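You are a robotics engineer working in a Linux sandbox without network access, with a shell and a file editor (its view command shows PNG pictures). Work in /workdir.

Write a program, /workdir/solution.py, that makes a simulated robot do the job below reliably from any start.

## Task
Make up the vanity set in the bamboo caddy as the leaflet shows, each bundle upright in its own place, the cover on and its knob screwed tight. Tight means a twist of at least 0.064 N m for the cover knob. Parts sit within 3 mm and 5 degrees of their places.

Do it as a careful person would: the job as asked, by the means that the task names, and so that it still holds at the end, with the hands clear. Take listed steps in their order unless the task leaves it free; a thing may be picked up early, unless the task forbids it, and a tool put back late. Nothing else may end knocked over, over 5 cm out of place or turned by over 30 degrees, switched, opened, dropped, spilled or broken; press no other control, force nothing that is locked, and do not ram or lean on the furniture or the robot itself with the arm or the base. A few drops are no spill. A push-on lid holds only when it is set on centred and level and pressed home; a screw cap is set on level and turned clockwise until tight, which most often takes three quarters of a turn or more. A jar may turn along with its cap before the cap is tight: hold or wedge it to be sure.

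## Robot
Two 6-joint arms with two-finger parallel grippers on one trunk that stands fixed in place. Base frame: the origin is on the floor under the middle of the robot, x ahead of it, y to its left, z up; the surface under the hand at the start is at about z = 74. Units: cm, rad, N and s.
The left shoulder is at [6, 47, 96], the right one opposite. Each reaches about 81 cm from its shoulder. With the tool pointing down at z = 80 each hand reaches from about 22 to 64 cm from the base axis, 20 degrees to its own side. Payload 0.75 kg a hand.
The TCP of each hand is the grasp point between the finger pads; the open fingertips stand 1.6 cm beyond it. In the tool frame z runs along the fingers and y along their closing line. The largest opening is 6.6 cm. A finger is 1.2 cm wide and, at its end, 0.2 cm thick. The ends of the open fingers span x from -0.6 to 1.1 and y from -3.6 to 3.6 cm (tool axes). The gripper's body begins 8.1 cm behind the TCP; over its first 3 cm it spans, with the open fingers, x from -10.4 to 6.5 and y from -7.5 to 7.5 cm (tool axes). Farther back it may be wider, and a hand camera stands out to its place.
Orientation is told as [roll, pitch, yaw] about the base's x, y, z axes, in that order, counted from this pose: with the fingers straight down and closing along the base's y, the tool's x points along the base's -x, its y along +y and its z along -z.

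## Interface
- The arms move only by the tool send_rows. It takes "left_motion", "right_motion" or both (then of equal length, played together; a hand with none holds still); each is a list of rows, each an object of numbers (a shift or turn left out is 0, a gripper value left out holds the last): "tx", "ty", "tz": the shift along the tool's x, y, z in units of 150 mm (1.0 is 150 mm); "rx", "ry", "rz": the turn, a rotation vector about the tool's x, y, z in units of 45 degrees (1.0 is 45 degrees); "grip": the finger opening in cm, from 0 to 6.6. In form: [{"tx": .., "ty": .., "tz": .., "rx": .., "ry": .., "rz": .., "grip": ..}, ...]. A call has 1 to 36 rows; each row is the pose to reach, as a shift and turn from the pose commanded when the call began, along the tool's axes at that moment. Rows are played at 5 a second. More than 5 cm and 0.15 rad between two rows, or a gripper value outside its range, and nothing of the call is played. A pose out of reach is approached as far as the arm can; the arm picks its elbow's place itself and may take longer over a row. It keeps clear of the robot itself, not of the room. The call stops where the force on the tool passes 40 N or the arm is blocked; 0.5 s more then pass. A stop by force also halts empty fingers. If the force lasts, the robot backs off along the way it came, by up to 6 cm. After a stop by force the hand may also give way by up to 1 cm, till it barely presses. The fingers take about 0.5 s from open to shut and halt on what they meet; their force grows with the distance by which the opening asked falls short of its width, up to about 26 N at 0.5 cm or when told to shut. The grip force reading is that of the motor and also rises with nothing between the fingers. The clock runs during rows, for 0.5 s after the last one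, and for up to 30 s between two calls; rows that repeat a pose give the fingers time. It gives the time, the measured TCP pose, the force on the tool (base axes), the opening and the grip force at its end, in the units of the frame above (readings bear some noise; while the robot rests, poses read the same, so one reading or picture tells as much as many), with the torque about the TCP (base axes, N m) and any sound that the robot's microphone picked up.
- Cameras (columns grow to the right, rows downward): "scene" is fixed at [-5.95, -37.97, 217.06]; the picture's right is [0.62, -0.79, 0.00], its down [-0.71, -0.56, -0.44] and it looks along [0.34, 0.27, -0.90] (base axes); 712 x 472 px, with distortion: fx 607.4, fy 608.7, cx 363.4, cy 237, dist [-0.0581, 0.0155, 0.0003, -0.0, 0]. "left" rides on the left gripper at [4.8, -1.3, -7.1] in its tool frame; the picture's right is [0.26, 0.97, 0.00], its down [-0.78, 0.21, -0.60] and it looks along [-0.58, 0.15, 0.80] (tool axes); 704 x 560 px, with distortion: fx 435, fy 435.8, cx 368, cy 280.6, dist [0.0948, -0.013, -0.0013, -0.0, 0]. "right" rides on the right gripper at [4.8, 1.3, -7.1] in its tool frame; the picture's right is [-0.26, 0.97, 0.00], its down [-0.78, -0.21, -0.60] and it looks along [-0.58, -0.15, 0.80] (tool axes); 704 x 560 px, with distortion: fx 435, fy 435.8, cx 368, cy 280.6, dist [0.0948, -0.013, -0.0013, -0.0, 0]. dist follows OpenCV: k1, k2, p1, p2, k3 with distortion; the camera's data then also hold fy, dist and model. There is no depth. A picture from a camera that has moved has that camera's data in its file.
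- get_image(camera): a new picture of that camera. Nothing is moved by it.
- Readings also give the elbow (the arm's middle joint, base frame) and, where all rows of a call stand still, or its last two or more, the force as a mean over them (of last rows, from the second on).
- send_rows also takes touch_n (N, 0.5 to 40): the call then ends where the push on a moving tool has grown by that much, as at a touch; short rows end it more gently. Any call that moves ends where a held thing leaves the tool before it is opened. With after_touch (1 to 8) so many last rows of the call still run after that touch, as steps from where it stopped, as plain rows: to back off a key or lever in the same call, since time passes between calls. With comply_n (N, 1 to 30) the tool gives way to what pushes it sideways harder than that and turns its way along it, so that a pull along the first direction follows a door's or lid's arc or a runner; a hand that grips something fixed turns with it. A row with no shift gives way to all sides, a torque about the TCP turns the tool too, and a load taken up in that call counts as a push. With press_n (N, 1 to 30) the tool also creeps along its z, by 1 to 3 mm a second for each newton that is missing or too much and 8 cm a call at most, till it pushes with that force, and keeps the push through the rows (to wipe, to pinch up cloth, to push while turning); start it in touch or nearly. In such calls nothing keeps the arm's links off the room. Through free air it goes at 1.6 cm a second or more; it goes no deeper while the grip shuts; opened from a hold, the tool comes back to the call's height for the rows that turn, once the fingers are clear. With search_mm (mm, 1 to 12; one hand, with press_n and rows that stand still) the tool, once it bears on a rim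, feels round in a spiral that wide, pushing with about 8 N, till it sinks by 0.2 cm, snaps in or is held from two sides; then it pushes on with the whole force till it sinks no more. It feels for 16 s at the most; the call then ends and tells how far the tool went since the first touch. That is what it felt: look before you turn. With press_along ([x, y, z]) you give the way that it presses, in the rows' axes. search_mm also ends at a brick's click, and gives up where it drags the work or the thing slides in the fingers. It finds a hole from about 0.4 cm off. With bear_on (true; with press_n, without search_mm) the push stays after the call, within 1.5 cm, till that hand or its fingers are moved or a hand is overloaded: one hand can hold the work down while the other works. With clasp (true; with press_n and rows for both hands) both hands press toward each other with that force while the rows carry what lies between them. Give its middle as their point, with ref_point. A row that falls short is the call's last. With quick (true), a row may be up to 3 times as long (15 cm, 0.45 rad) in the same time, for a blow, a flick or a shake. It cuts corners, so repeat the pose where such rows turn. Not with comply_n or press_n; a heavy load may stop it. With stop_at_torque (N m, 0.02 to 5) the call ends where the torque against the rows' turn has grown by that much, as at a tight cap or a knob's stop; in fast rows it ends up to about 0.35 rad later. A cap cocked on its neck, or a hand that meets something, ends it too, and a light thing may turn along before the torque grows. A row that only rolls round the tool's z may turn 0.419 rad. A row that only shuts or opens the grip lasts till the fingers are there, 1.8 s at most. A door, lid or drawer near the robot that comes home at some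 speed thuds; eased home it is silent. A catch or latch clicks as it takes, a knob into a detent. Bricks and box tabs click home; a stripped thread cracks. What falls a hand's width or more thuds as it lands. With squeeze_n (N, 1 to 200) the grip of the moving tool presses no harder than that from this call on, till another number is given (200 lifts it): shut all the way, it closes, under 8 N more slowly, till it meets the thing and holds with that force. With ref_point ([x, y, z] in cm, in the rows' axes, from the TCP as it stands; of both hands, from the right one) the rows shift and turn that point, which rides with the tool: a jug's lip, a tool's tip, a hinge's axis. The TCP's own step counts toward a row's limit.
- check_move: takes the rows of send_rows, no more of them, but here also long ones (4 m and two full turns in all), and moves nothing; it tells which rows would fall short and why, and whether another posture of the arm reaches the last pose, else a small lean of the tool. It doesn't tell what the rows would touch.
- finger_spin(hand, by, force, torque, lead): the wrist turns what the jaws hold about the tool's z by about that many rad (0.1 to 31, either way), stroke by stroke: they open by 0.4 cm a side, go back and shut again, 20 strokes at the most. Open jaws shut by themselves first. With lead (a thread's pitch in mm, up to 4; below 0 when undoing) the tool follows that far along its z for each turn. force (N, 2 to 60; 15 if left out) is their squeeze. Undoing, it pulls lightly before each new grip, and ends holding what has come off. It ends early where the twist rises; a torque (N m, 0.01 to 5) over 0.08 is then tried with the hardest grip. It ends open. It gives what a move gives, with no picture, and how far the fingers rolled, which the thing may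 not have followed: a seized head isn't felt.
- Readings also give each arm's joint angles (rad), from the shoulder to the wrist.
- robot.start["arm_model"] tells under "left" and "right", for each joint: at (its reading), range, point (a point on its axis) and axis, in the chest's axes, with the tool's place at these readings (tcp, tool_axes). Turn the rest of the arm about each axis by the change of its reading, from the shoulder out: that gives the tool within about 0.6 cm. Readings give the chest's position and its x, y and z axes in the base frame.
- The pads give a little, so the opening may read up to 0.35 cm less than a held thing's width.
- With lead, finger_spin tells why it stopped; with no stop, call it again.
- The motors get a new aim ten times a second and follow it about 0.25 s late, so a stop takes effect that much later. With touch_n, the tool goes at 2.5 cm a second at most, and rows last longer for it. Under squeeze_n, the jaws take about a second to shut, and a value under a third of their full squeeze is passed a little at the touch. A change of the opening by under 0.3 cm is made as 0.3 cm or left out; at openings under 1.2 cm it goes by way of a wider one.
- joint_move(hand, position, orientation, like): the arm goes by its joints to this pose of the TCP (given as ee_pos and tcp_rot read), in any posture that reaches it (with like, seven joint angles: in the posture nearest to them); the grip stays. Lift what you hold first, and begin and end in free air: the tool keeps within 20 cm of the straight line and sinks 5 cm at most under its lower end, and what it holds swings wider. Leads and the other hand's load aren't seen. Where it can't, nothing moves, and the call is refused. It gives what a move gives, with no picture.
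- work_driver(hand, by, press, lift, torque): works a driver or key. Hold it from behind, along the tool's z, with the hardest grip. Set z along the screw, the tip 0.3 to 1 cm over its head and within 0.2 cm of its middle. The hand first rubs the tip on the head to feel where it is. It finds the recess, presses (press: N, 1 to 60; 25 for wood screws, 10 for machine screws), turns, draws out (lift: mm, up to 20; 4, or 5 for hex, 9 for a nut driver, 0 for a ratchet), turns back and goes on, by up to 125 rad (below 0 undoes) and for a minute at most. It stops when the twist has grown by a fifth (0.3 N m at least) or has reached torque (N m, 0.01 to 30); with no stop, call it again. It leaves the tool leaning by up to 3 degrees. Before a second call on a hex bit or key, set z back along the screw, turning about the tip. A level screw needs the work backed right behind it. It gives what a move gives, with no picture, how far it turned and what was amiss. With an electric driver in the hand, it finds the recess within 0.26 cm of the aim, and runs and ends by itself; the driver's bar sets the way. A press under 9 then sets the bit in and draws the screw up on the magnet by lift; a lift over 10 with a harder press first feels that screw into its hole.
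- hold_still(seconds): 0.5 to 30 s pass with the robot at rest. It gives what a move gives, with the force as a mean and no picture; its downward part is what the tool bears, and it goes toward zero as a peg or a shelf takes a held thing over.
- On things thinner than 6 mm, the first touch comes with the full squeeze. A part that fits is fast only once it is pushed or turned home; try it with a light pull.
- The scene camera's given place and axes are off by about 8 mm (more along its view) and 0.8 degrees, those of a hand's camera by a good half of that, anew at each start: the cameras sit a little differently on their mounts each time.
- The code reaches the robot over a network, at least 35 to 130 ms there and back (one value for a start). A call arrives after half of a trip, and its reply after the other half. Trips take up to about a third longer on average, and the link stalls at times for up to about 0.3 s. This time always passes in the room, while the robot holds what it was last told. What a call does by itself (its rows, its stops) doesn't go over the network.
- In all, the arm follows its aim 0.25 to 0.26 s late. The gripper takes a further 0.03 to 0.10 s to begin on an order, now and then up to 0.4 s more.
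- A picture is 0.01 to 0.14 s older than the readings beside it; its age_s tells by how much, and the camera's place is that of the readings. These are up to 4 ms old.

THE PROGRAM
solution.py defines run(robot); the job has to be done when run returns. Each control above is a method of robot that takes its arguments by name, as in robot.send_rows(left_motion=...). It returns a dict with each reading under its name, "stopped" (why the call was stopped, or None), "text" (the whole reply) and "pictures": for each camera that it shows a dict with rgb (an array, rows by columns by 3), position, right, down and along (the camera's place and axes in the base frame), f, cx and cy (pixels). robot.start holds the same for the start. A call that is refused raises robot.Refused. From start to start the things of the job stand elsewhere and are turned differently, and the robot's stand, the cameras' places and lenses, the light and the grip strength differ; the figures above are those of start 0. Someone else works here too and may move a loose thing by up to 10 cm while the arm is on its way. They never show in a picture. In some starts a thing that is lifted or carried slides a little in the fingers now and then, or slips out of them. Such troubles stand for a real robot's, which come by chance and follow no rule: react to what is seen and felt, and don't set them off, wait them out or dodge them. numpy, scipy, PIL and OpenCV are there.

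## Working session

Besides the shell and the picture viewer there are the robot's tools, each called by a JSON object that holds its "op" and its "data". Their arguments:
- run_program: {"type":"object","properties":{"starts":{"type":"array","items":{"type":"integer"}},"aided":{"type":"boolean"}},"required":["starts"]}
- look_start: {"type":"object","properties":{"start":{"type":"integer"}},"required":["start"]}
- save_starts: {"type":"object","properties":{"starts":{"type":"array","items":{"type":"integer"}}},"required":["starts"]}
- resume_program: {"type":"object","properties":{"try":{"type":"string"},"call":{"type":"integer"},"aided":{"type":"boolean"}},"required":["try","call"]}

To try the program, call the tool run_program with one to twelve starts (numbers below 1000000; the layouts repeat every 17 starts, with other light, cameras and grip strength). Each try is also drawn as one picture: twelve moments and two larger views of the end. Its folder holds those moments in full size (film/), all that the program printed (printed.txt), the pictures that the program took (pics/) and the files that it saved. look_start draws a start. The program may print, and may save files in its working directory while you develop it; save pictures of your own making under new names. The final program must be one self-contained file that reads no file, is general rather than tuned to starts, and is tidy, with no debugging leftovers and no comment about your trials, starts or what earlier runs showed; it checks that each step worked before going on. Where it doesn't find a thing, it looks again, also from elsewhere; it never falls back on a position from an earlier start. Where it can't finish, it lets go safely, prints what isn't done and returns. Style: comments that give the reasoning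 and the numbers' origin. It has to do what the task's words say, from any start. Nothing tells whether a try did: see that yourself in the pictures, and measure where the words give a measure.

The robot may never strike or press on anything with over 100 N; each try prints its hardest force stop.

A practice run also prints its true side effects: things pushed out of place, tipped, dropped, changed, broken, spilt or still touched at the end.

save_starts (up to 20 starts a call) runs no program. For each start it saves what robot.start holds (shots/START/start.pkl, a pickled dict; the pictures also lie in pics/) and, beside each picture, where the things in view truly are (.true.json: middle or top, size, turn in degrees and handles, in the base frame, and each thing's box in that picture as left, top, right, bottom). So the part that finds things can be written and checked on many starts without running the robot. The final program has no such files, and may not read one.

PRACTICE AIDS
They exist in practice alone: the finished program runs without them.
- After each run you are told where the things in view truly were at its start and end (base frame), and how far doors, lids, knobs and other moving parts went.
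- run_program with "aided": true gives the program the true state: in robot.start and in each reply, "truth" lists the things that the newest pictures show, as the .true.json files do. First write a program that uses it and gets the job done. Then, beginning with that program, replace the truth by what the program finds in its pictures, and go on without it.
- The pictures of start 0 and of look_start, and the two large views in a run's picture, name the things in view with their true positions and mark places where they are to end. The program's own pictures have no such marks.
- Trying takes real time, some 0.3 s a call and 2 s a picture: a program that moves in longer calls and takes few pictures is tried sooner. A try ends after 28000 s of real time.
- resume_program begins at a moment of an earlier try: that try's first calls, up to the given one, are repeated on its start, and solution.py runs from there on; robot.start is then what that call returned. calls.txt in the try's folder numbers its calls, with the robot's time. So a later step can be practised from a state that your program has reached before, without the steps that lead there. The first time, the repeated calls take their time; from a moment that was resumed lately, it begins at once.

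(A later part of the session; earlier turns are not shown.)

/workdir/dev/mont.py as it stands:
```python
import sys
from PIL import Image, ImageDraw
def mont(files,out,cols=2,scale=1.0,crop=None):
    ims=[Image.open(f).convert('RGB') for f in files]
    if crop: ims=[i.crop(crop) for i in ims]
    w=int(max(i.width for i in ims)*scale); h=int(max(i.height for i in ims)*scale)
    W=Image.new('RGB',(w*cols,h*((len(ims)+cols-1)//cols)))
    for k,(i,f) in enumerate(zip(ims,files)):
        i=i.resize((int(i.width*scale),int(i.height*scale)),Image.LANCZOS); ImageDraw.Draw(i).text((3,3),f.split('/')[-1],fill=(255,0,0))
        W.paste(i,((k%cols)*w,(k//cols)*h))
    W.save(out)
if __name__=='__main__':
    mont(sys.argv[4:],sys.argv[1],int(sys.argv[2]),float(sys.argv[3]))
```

{"op": "run_program", "data": {"starts": [170153,170154,170155,170156,170157,170170,170171,170172,170173,170174]}}

```text
start 170153: the program ran to its end; ended at 1092 s after 528 calls; force stops 0; side effects: none; picture: runs/078_start170153/film.png
truly, at the start (base frame, cm): divider middle [47.9, -21.4, 78.5], turned -95.0 degrees; divider middle [47.4, -27.4, 78.5], turned -95.0 degrees; pink swab bundle middle [46.9, 18.6, 78.6], turned 121.0 degrees; blue banded pad stack middle [62.0, -24.7, 76.3], turned 83.0 degrees; black swab bundle middle [35.3, -15.1, 78.6], turned -142.0 degrees; clear cover middle [58.0, -9.7, 78.3], turned 70.0 degrees; cover knob middle [41.5, 9.9, 76.2], turned -27.0 degrees; bamboo caddy middle [44.3, -6.1, 76.9], turned -95.0 degrees; vanity set kitting board middle [45.3, -6.1, 75.2], turned -95.0 degrees
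truly, at the end (base frame, cm): divider middle [44.5, -3.6, 78.8], turned -95.0 degrees; divider middle [44.0, -8.6, 78.8], turned 85.0 degrees; pink swab bundle middle [44.7, -1.1, 79.2], turned 178.0 degrees; blue banded pad stack middle [44.2, -6.1, 78.9], turned -173.0 degrees; black swab bundle middle [43.8, -11.1, 79.2], turned -135.0 degrees; clear cover middle [44.3, -6.1, 81.5], turned 84.0 degrees; cover knob middle [44.3, -6.1, 85.2], turned 48.0 degrees
the cover is not where it was
the fingers do not get around the knob
The vanity set is made up.

start 170154: the program ran to its end; ended at 1070 s after 552 calls; force stops 0; side effects: none; picture: runs/078_start170154/film.png
truly, at the start (base frame, cm): divider middle [54.2, -13.2, 78.5], turned -96.0 degrees; divider middle [53.5, -19.1, 78.5], turned -96.0 degrees; pink swab bundle middle [44.3, 18.2, 78.6], turned 120.0 degrees; blue banded pad stack middle [74.1, 18.7, 75.8], turned 85.0 degrees; black swab bundle middle [37.9, 10.5, 78.6], turned -63.0 degrees; clear cover middle [65.0, -7.1, 78.3], turned 89.0 degrees; cover knob middle [39.9, -15.6, 76.2], turned 145.0 degrees; bamboo caddy middle [50.9, 2.3, 76.9], turned -96.0 degrees; vanity set kitting board middle [51.9, 2.2, 75.2], turned -96.0 degrees
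truly, at the end (base frame, cm): divider middle [51.1, 4.8, 78.8], turned -97.0 degrees; divider middle [50.5, -0.2, 78.8], turned -97.0 degrees; pink swab bundle middle [51.6, 7.3, 79.2], turned 38.0 degrees; blue banded pad stack middle [50.9, 2.3, 78.9], turned 164.0 degrees; black swab bundle middle [50.3, -2.8, 79.2], turned -63.0 degrees; clear cover middle [50.9, 2.4, 81.5], turned 83.0 degrees; cover knob middle [50.9, 2.4, 85.2], turned 66.0 degrees
The vanity set is made up.

start 170155: the program ran to its end; ended at 1117 s after 564 calls; force stops 0; side effects: none; picture: runs/078_start170155/film.png
truly, at the start (base frame, cm): divider middle [58.0, -19.6, 78.5], turned -84.0 degrees; divider middle [58.6, -25.6, 78.5], turned -84.0 degrees; pink swab bundle middle [38.8, 0.9, 78.6], turned -151.0 degrees; blue banded pad stack middle [58.5, 13.4, 78.3], turned 99.0 degrees; black swab bundle middle [41.1, 12.7, 78.6], turned -176.0 degrees; clear cover middle [62.1, -0.2, 78.3], turned 76.0 degrees; cover knob middle [41.3, -13.0, 76.2], turned -64.0 degrees; bamboo caddy middle [51.5, -5.2, 76.9], turned -84.0 degrees; vanity set kitting board middle [52.5, -5.1, 75.2], turned -84.0 degrees
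truly, at the end (base frame, cm): divider middle [51.3, -2.6, 78.8], turned -84.0 degrees; divider middle [51.8, -7.6, 78.8], turned -85.0 degrees; pink swab bundle middle [51.0, -0.3, 79.2], turned -94.0 degrees; blue banded pad stack middle [51.4, -5.2, 78.9], turned -120.0 degrees; black swab bundle middle [51.9, -10.2, 79.2], turned -163.0 degrees; clear cover middle [51.5, -5.1, 81.5], turned -85.0 degrees; cover knob middle [51.5, -5.1, 85.2], turned -23.0 degrees
the pad stack is not where it was
The vanity set is made up.

start 170156: the program ran to its end; ended at 917 s after 446 calls; force stops 0; side effects: none; picture: runs/078_start170156/film.png
truly, at the start (base frame, cm): divider middle [49.2, -13.7, 78.5], turned -87.0 degrees; divider middle [49.6, -19.7, 78.5], turned -87.0 degrees; pink swab bundle middle [30.6, 12.2, 78.6], turned 175.0 degrees; blue banded pad stack middle [57.4, 17.7, 78.3], turned 51.0 degrees; black swab bundle middle [46.4, 17.7, 78.6], turned -122.0 degrees; clear cover middle [53.9, 1.6, 78.3], turned -87.0 degrees; cover knob middle [31.9, -15.0, 76.2], turned 95.0 degrees; bamboo caddy middle [43.4, 1.0, 76.9], turned -87.0 degrees; vanity set kitting board middle [44.4, 1.0, 75.2], turned -87.0 degrees
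truly, at the end (base frame, cm): divider middle [43.3, 3.5, 78.8], turned -87.0 degrees; divider middle [43.6, -1.5, 78.8], turned -87.0 degrees; pink swab bundle middle [43.2, 5.9, 79.2], turned -144.0 degrees; blue banded pad stack middle [43.4, 1.1, 78.9], turned -47.0 degrees; black swab bundle middle [43.7, -4.1, 79.2], turned -124.0 degrees; clear cover middle [43.4, 0.9, 81.5], turned -88.0 degrees; cover knob middle [43.4, 0.9, 85.2], turned 33.0 degrees
The vanity set is made up.

start 170157: the program ran to its end; ended at 1023 s after 494 calls; force stops 0; side effects: none; picture: runs/078_start170157/film.png
truly, at the start (base frame, cm): divider middle [49.6, -22.0, 78.5], turned -94.0 degrees; divider middle [49.1, -27.9, 78.5], turned -94.0 degrees; pink swab bundle middle [43.6, 16.3, 78.6], turned 67.0 degrees; blue banded pad stack middle [57.1, 8.2, 78.3], turned 138.0 degrees; black swab bundle middle [32.2, -13.0, 78.6], turned -31.0 degrees; clear cover middle [60.6, -7.3, 78.3], turned -75.0 degrees; cover knob middle [34.3, -2.3, 76.2], turned -131.0 degrees; bamboo caddy middle [45.7, -6.6, 76.9], turned -94.0 degrees; vanity set kitting board middle [46.7, -6.7, 75.2], turned -94.0 degrees
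truly, at the end (base frame, cm): divider middle [45.8, -4.2, 78.8], turned -94.0 degrees; divider middle [45.4, -9.2, 78.8], turned 86.0 degrees; pink swab bundle middle [46.1, -1.7, 79.2], turned 77.0 degrees; blue banded pad stack middle [45.7, -6.7, 78.9], turned 69.0 degrees; black swab bundle middle [45.3, -11.7, 79.2], turned 17.0 degrees; clear cover middle [45.7, -6.6, 81.5], turned -94.0 degrees; cover knob middle [45.7, -6.6, 85.2], turned -106.0 degrees
the left divider catches
The vanity set is made up.

start 170170: the program ran to its end; ended at 983 s after 476 calls; force stops 0; side effects: none; picture: runs/078_start170170/film.png
truly, at the start (base frame, cm): divider middle [48.0, -21.4, 78.5], turned -95.0 degrees; divider middle [47.4, -27.4, 78.5], turned -95.0 degrees; pink swab bundle middle [46.9, 18.6, 78.6], turned 121.0 degrees; blue banded pad stack middle [62.0, -24.7, 76.3], turned 83.0 degrees; black swab bundle middle [35.4, -15.1, 78.6], turned -142.0 degrees; clear cover middle [58.0, -9.6, 78.3], turned 70.0 degrees; cover knob middle [41.5, 10.0, 76.2], turned -27.0 degrees; bamboo caddy middle [44.3, -6.0, 76.9], turned -95.0 degrees; vanity set kitting board middle [45.3, -6.1, 75.2], turned -95.0 degrees
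truly, at the end (base frame, cm): divider middle [44.5, -3.6, 78.8], turned 85.0 degrees; divider middle [44.1, -8.6, 78.8], turned 85.0 degrees; pink swab bundle middle [44.7, -1.1, 79.2], turned -36.0 degrees; blue banded pad stack middle [44.3, -6.1, 78.9], turned 6.0 degrees; black swab bundle middle [43.7, -11.1, 79.2], turned 136.0 degrees; clear cover middle [44.2, -6.1, 81.5], turned 84.0 degrees; cover knob middle [44.2, -6.1, 85.2], turned 64.0 degrees
The vanity set is made up.

start 170171: the program ran to its end; ended at 1095 s after 554 calls; force stops 0; side effects: none; picture: runs/078_start170171/film.png
truly, at the start (base frame, cm): divider middle [54.2, -13.2, 78.5], turned -96.0 degrees; divider middle [53.5, -19.1, 78.5], turned -96.0 degrees; pink swab bundle middle [44.3, 18.2, 78.6], turned 120.0 degrees; blue banded pad stack middle [74.1, 18.7, 75.8], turned 85.0 degrees; black swab bundle middle [37.9, 10.5, 78.6], turned -63.0 degrees; clear cover middle [65.0, -7.1, 78.3], turned 89.0 degrees; cover knob middle [39.9, -15.6, 76.2], turned 145.0 degrees; bamboo caddy middle [50.9, 2.3, 76.9], turned -96.0 degrees; vanity set kitting board middle [51.9, 2.2, 75.2], turned -96.0 degrees
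truly, at the end (base frame, cm): divider middle [51.2, 4.8, 78.8], turned -97.0 degrees; divider middle [50.6, -0.2, 78.8], turned -97.0 degrees; pink swab bundle middle [51.5, 7.3, 79.2], turned 153.0 degrees; blue banded pad stack middle [51.0, 2.3, 78.9], turned 162.0 degrees; black swab bundle middle [50.3, -2.6, 79.2], turned -35.0 degrees; clear cover middle [50.9, 2.3, 81.5], turned 83.0 degrees; cover knob middle [50.9, 2.3, 85.2], turned -112.0 degrees
the cover slides in the fingers
The vanity set is made up.

start 170172: the program ran to its end; ended at 1635 s after 895 calls; force stops 0; side effects: none; picture: runs/078_start170172/film.png
truly, at the start (base frame, cm): divider middle [58.0, -19.6, 78.5], turned -84.0 degrees; divider middle [58.6, -25.6, 78.5], turned -84.0 degrees; pink swab bundle middle [38.8, 0.9, 78.6], turned -151.0 degrees; blue banded pad stack middle [58.5, 13.4, 78.3], turned 99.0 degrees; black swab bundle middle [41.1, 12.7, 78.6], turned -176.0 degrees; clear cover middle [62.1, -0.2, 78.3], turned 76.0 degrees; cover knob middle [41.3, -13.0, 76.2], turned -64.0 degrees; bamboo caddy middle [51.5, -5.2, 76.9], turned -84.0 degrees; vanity set kitting board middle [52.5, -5.1, 75.2], turned -84.0 degrees
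truly, at the end (base frame, cm): divider middle [51.3, -2.7, 78.8], turned -84.0 degrees; divider middle [51.8, -7.7, 78.8], turned -84.0 degrees; pink swab bundle middle [51.1, -0.3, 79.2], turned 128.0 degrees; blue banded pad stack middle [51.5, -5.4, 78.9], turned 74.0 degrees; black swab bundle middle [51.9, -10.1, 79.2], turned -156.0 degrees; clear cover middle [51.6, -5.2, 81.5], turned -84.0 degrees; cover knob middle [51.6, -5.2, 85.2], turned -14.0 degrees
The vanity set is made up.

start 170173: the program ran to its end; ended at 962 s after 489 calls; force stops 0; side effects: none; picture: runs/078_start170173/film.png
truly, at the start (base frame, cm): divider middle [49.2, -13.7, 78.5], turned -87.0 degrees; divider middle [49.6, -19.7, 78.5], turned -87.0 degrees; pink swab bundle middle [30.6, 12.2, 78.6], turned 175.0 degrees; blue banded pad stack middle [57.4, 17.7, 78.3], turned 51.0 degrees; black swab bundle middle [46.4, 17.7, 78.6], turned -122.0 degrees; clear cover middle [53.9, 1.6, 78.3], turned -87.0 degrees; cover knob middle [31.9, -15.0, 76.2], turned 95.0 degrees; bamboo caddy middle [43.4, 1.0, 76.9], turned -87.0 degrees; vanity set kitting board middle [44.4, 1.0, 75.2], turned -87.0 degrees
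truly, at the end (base frame, cm): divider middle [43.2, 3.6, 78.8], turned -87.0 degrees; divider middle [43.5, -1.5, 78.8], turned -87.0 degrees; pink swab bundle middle [43.1, 6.0, 79.2], turned 37.0 degrees; blue banded pad stack middle [43.4, 1.0, 78.9], turned 31.0 degrees; black swab bundle middle [43.7, -4.0, 79.2], turned 105.0 degrees; clear cover middle [43.4, 1.1, 81.5], turned -87.0 degrees; cover knob middle [43.4, 1.1, 85.2], turned -14.0 degrees
the left divider catches
The vanity set is made up.

start 170174: the program ran to its end; ended at 1161 s after 567 calls; force stops 0; side effects: none; picture: runs/078_start170174/film.png
truly, at the start (base frame, cm): divider middle [49.6, -22.0, 78.5], turned -94.0 degrees; divider middle [49.1, -27.9, 78.5], turned -94.0 degrees; pink swab bundle middle [43.6, 16.3, 78.6], turned 67.0 degrees; blue banded pad stack middle [57.1, 8.2, 78.3], turned 138.0 degrees; black swab bundle middle [32.2, -13.0, 78.6], turned -31.0 degrees; clear cover middle [60.6, -7.3, 78.3], turned -75.0 degrees; cover knob middle [34.3, -2.3, 76.2], turned -131.0 degrees; bamboo caddy middle [45.7, -6.6, 76.9], turned -94.0 degrees; vanity set kitting board middle [46.7, -6.7, 75.2], turned -94.0 degrees
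truly, at the end (base frame, cm): divider middle [45.8, -4.2, 78.8], turned -94.0 degrees; divider middle [45.4, -9.2, 78.8], turned 86.0 degrees; pink swab bundle middle [46.0, -1.7, 79.2], turned -30.0 degrees; blue banded pad stack middle [45.5, -6.6, 78.9], turned 86.0 degrees; black swab bundle middle [45.4, -11.7, 79.2], turned 61.0 degrees; clear cover middle [45.6, -6.7, 81.5], turned -94.0 degrees; cover knob middle [45.6, -6.7, 85.2], turned 160.0 degrees
The vanity set is made up.
```

```bash
cd /workdir && cmp solution.py dev/bak/solution_074.py && echo same && ls -d runs/078_* && python3 dev/mont.py /tmp/e.png 4 0.45 $(for d in runs/078_*; do ls $d/film/*.png | tail -1; done); wc -l solution.py; for d in runs/078_*; do echo "== $d"; tail -n 4 $d/printed.txt; done
```

```text
same
runs/078_start170153
runs/078_start170154
runs/078_start170155
runs/078_start170156
runs/078_start170157
runs/078_start170170
runs/078_start170171
runs/078_start170172
runs/078_start170173
runs/078_start170174
2665 solution.py
== runs/078_start170153
the cover is not where it was
the fingers do not get around the knob
The vanity set is made up.
== runs/078_start170154
The vanity set is made up.
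== runs/078_start170155
the pad stack is not where it was
The vanity set is made up.
== runs/078_start170156
The vanity set is made up.
== runs/078_start170157
the left divider catches
The vanity set is made up.
== runs/078_start170170
The vanity set is made up.
== runs/078_start170171
the cover slides in the fingers
The vanity set is made up.
== runs/078_start170172
The vanity set is made up.
== runs/078_start170173
the left divider catches
The vanity set is made up.
== runs/078_start170174
The vanity set is made up.
```

View /tmp/e.png

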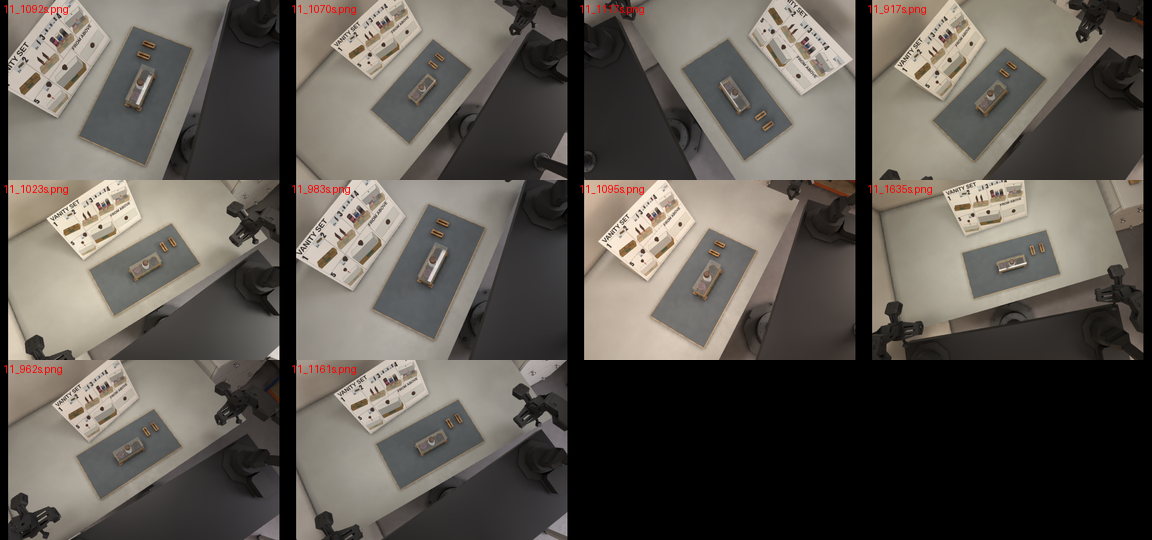

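```bash
cd /workdir && ls runs/078_start170172 && cat runs/078_start170172/printed.txt && wc -l runs/078_start17017[0-4]/calls.txt && tail -n 25 runs/078_start170172/calls.txt | cut -c1-200; grep -n -i "0\.064\|tight" solution.py | head -30
```

```text
calls.txt
film
film.png
pics
printed.txt
solution.py
The vanity set is made up.
  476 runs/078_start170170/calls.txt
  554 runs/078_start170171/calls.txt
  895 runs/078_start170172/calls.txt
  489 runs/078_start170173/calls.txt
  567 runs/078_start170174/calls.txt
 2981 total
871 1591.5 s send_rows
872 1593.5 s send_rows
873 1593.5 s get_image
874 1593.7 s get_image
875 1594.4 s get_image
876 1594.5 s get_image
877 1595.3 s get_image
878 1595.4 s get_image
879 1596.9 s send_rows
880 1598.3 s send_rows
881 1601.4 s send_rows
882 1601.5 s get_image
883 1601.6 s get_image
884 1606.4 s send_rows
885 1608.3 s send_rows
886 1608.4 s get_image
887 1613.5 s send_rows
888 1618.0 s send_rows
889 1618.0 s get_image
890 1622.5 s send_rows
891 1622.5 s get_image
892 1626.9 s send_rows
893 1630.6 s send_rows
894 1630.7 s get_image
895 1634.9 s send_rows
1360:        self.surveyed = self.inspected = self.tight = False
2337:TIGHT = 0.07  # N m; a tenth over what is asked, and the stop comes later than told
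2361:    """Run the knob down to its last half turn. If it is there already, turn it tight."""
2399:    # The pads carry 0.009 N m for each N of squeeze: at 7 N they slip before it is tight, at 18 N well after.
2401:        # Two stops tell that it is tight. The joints' friction can feign one, so those that come early count half.
2404:            stopped = stroke(high - low, 18, stop_at_torque=TIGHT)
2418:    cell.tight, knob.bearer, knob.held = firm, cover, pose((knob.place[2, 3] - cover.goal[2, 3]) * UP)
2532:        return cell.tight
2579:    cell.inspected &= move is not None and thing in (cell.cover, cell.knob) and not cell.tight
```

View /workdir/runs/078_start170172/film.png

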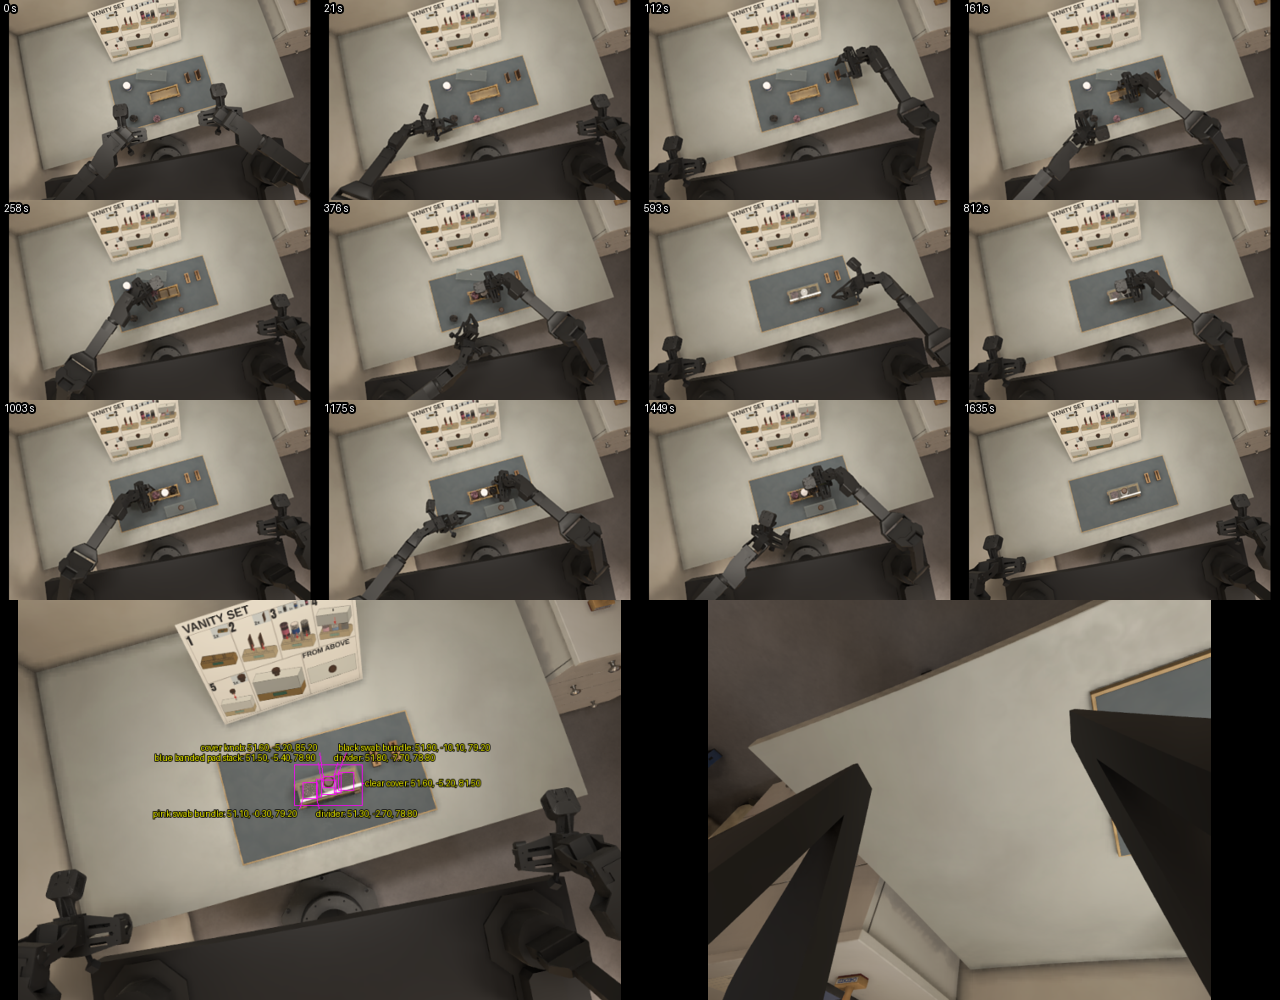

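```bash
cd /workdir && sed -n 1,30p solution.py && sed -n 2330,2422p solution.py && sed -n 2520,2665p solution.py
```

```text
"""Makes up the vanity set: two dividers, three bundles, the cover and its knob.

The arms' readings are off by more than the parts' clearances, so all is measured
against the board that carries the caddy. Each hand picture of the board refines
that arm's calibration, and each part is found by fitting its edges to pictures.
The next step always follows from where the parts were last seen, so a part that
is moved, slips or jams is simply found and taken again. Units: cm, rad, N.
"""

from collections import namedtuple
from contextlib import suppress
from copy import copy
from functools import lru_cache
from itertools import product

import cv2
import numpy as np
from scipy.spatial import ConvexHull
from scipy.spatial.transform import Rotation


class Trouble(Exception):
    """A step did not go as planned; the job goes on from what is then seen."""


class Jam(Trouble):
    """A held part did not go in; it is lifted and tried again."""


# ---------------------------------------------------------------------------


# ---------------------------------------------------------------------------
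# Screwing the knob on. It lies too far out for the hand to stand upright over
# it, so the leaning hand swings around it, lets go and swings back.
# ---------------------------------------------------------------------------

TIGHT = 0.07  # N m; a tenth over what is asked, and the stop comes later than told


def best_stroke(cell):
    """The arm, the grasp and the two headings between which the hand swings best around the knob."""
    knob, options = cell.knob, []
    headings, blocks = np.radians(np.arange(-180, 360, 10)), cell.blocks(knob)
    for arm, grasp in product(cell.arms, [g for g in knob.grasps if not g.cost and g.tool[2, 2] < -0.7]):
        path = arm.model.angles(hinge(Z, headings, knob.goal[:3, 3]) @ grasp.tool)
        good = (cramp(path) < 0.8) & (cell.room(arm, path, blocks, grasp.opening, alone=True)[1] > 1.5)
        first = 0
        for i in range(1, len(path)):
            if not (good[i - 1] and good[i]) or np.abs(path[i] - path[i - 1]).max() > 0.5:
                first = i
            elif i - first <= 15:
                lean = np.arccos(-grasp.tool[2, 2])
                merit = headings[i] - headings[first] - 2 * lean - cramp(path[first:i + 1]).mean()
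                options.append((merit, arm, grasp, headings[first], headings[i]))
    if not options:
        raise Trouble("no arm can turn the knob")
    return max(options, key=lambda option: option[0])[1:]


def screw_knob(cell):
    """Run the knob down to its last half turn. If it is there already, turn it tight."""
    knob, cover = cell.knob, cell.cover
    arm, grasp, low, high = best_stroke(cell)

    def hand(heading):
        return hinge(Z, heading, knob.place[:3, 3]) @ grasp.tool

    def heading():
        return high - 1 + turn_of(arm.tool[:3, :3] @ hand(high - 1)[:3, :3].T)[2]

    def swing_to(end, step, **options):
        arm.follow(arm.model.angles(hand(np.linspace(heading(), end, 30))), step, **options)

    def stroke(angle, squeeze, **options):
        """Swing back, grip, turn clockwise by an angle and let go. Tells whether the torque stopped it."""
        swing_to(high, 4.4)
        if not any(arm.aim(hand(high), within=within) for within in (0.15, 0.3)):
            raise Trouble("the fingers do not get around the knob")
        arm.grip(0, squeeze)
        if not holds(arm, grasp):
            knob.lose()
            raise Trouble("the fingers missed the knob")
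        try:
            swing_to(high - angle, 4.0, free=False, **options)
        except Trouble as trouble:
            if "torque" not in str(trouble):
                raise
        stopped = bool(arm.reply["stopped"])
        knob.place[2, 3] = max(knob.goal[2, 3], knob.place[2, 3] - PITCH * (high - heading()) / (2 * np.pi))
        if not stopped:
            arm.relax()
        arm.grip(grasp.width + 0.85)
        return stopped

    knob.place = hinge(Z, high, knob.place[:3, 3])
    reach_for(cell, knob, arm, grasp)
    knob.place[:2, 3] = (knob.place[:2, 3] + knob.goal[:2, 3]) / 2
    cell.inspected = firm = False
    # The pads carry 0.009 N m for each N of squeeze: at 7 N they slip before it is tight, at 18 N well after.
    if knob.bearer:
        # Two stops tell that it is tight. The joints' friction can feign one, so those that come early count half.
        turned = stops = 0
        while stops < 2 and turned < 5 * np.pi:
            stopped = stroke(high - low, 18, stop_at_torque=TIGHT)
            turned += high - heading()
            stops += stopped * (1 if turned > 2.3 else 0.5)
        firm = stops >= 2
        stroke(0.6, 16)  # after a stop the hand jerks back, so the last twist is one without a stop
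    else:
        way = 2 * np.pi * (min(THREAD, knob.place[2, 3] - knob.goal[2, 3]) / PITCH - 0.5)
        for done in np.arange(0, way - 0.3, high - low):
            stroke(min(high - low, way - done), 7)
    arm.line(arm.tool @ pose((0, 0, -HOVER)), 1.0)
    if not cell.fit(knob, cell.looks(arm), resting_spread(knob.place, 0.08, rise=0.3)):
        knob.lose()
    if knob.place is None or knob.place[2, 3] > knob.goal[2, 3] + 0.2:
        raise Trouble("the knob has not gone down its thread")
    cell.tight, knob.bearer, knob.held = firm, cover, pose((knob.place[2, 3] - cover.goal[2, 3]) * UP)
    cover.cap, cover.grasps = knob_shape(knob.held[2, 3]), [g for g in cover.grasps if not by_stud(g)]


# ---------------------------------------------------------------------------
# ---------------------------------------------------------------------------
# The job.
# ---------------------------------------------------------------------------

ANY_SPOT = {"away": np.zeros(3), "clearance": 0}


def in_place(cell, thing):
    """Whether a part is done. The limits keep the measuring error within the 3 mm and 5 degrees allowed."""
    if thing.place is None or thing.holder:
        return False
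    if thing is cell.knob:
        return cell.tight
    # Dividers and cover are held by their fit. The bundles stand free, and get less leeway while they can be reached.
    limit = 0.3 if thing.kind != "bundle" else 0.23 if cell.covered else 0.17
    off = thing.place[:3, 3] - thing.goal[:3, 3]
    return length(off[:2]) < limit and abs(off[2]) < 0.3 and abs(thing.place[2, 2]) > np.cos(0.06)


def found_twice(thing):
    """Whether a second search has confirmed a part's place. Till then, the lack of a grasp may be a misjudgement."""
    return thing.last is not None and length((thing.last - thing.place)[:3, 3]) < 1


def in_the_way(cell, thing, move):
    """The loose parts that make a part's move impossible or much dearer, or leave no room to push it."""
    def apart(other):
        return length((other.place - thing.place)[:3, 3])

    near = sorted((other for other in cell.besides(thing)
                   if apart(other) < 20 and not (in_place(cell, other) or other.bearer)), key=apart)
    for others in [[other] for other in near] + [near] * (move is None):
        freed = plan(cell, thing, without=others)
        if freed and (move is None or freed.cost + 2 * STOP_COST < move.cost):
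            yield from others
    if move is None and found_twice(thing):
        yield from (other for other in near if apart(other) < 13)


def next_move(cell, thing):
    """The part to move next (the one that is due, or one in its way), its move or None, and the detour asked."""
    if cell.covered and thing not in (cell.cover, cell.knob):
        return cell.cover, plan(cell, cell.cover, **ANY_SPOT), ANY_SPOT
    move, detour = plan(cell, thing), {"away": thing.place[:3, 3]}
    if move is None or move.cost > 5 * STOP_COST:
        for other in in_the_way(cell, thing, move):
            if aside := plan(cell, other, **detour):
                return other, aside, detour
    return thing, move, {}


def undone(cell):
    """The parts that are not in place, in the leaflet's order."""
    return [thing for thing in cell.things if not in_place(cell, thing)]


def shift_part(cell, thing):
    """Take a part, or one that is in its way, and put it in its place or at a stop on the way there."""
    thing, move, detour = next_move(cell, thing)
    cell.inspected &= move is not None and thing in (cell.cover, cell.knob) and not cell.tight
    if move:
        take(cell, thing, move)
        put(cell, thing, detour)
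    elif found_twice(thing) and not in_caddy(thing.place) and (push := best_push(cell, thing)):
        shove(cell, thing, *push)
    else:
        thing.lose()
        raise Trouble(f"no arm can take the {thing.name} as it lies")


def name_dividers(cell):
    """They are alike: one in a slot goes by that slot's name, and of two loose ones the nearer comes first."""
    left, right = cell.dividers

    def rank(place):
        if place is None:
            return 1000
        return 2000 if length((place - right.goal)[:3, 3]) < 1 else length((place - left.goal)[:3, 3])

    if rank(right.place) < rank(left.place):
        left.place, left.last, right.place, right.last = right.place, right.last, left.place, left.last


def advance(cell):
    """Do the next step, as it follows from what is known of the table."""
    knob, cover = cell.knob, cell.cover
    if knob.bearer and cover.place is not None:
        knob.place = cover.place @ knob.held
    name_dividers(cell)
    due, lost = (undone(cell) + [knob])[0], [thing for thing in cell.things if thing.place is None]
    if not cell.surveyed:
        survey(cell)
    elif lost:
        seek(cell, lost[0])
    elif not knob.bearer and on_stud(knob, knob.place):
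        screw_knob(cell)
    elif due in (cover, knob) and not cell.inspected:
        inspect(cell)  # a jolt can shift the bundles, even while the knob is screwed on
    elif due is knob and knob.bearer:
        screw_knob(cell)
    else:
        shift_part(cell, due)


def free_hand(cell, arm):
    """Set down what a hand still holds, on a free spot or else where it is, and draw the hand back."""
    thing = arm.load
    if thing:
        with suppress(Trouble):
            feel(thing)
            return put(cell, thing, ANY_SPOT)
    if arm.load:
        with suppress(Trouble):  # the touch ends it
            feel(thing)
            drop = carry(thing.now(), thing.skin())[:, 2].min() - TABLE_TOP
            arm.line(raised(arm.tool, -drop), 0.5, free=False, touch_n=6)
        thing.lose()
    if arm.model and arm.tool[2, 3] < 14:
        with suppress(Trouble):
            arm.grip(min(arm.gap + 1.5, OPEN))
            arm.line(arm.tool @ pose((0, 0, -HOVER)), 1.0)


def recover(cell):
    cell.inspected = False
    for arm in cell.arms:
        free_hand(cell, arm)


def run(robot):
    cell, troubles = Cell(robot), []
    # The job takes 13 to 20 steps. It is given up when the same trouble keeps coming back.
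    for _ in range(70):
        try:
            advance(cell)
        except Trouble as trouble:
            print(trouble)
            troubles.append(str(trouble))
            recover(cell)
        if (cell.inspected and not undone(cell)) or any(troubles.count(trouble) > 5 for trouble in troubles):
            break
    for arm in sorted(cell.arms, key=lambda arm: arm is not cell.lookout):
        with suppress(Trouble):
            cell.park(arm)
    names = ", ".join(thing.name for thing in undone(cell))
    print(f"Not done: {names}." if names else "The vanity set is made up.")
```

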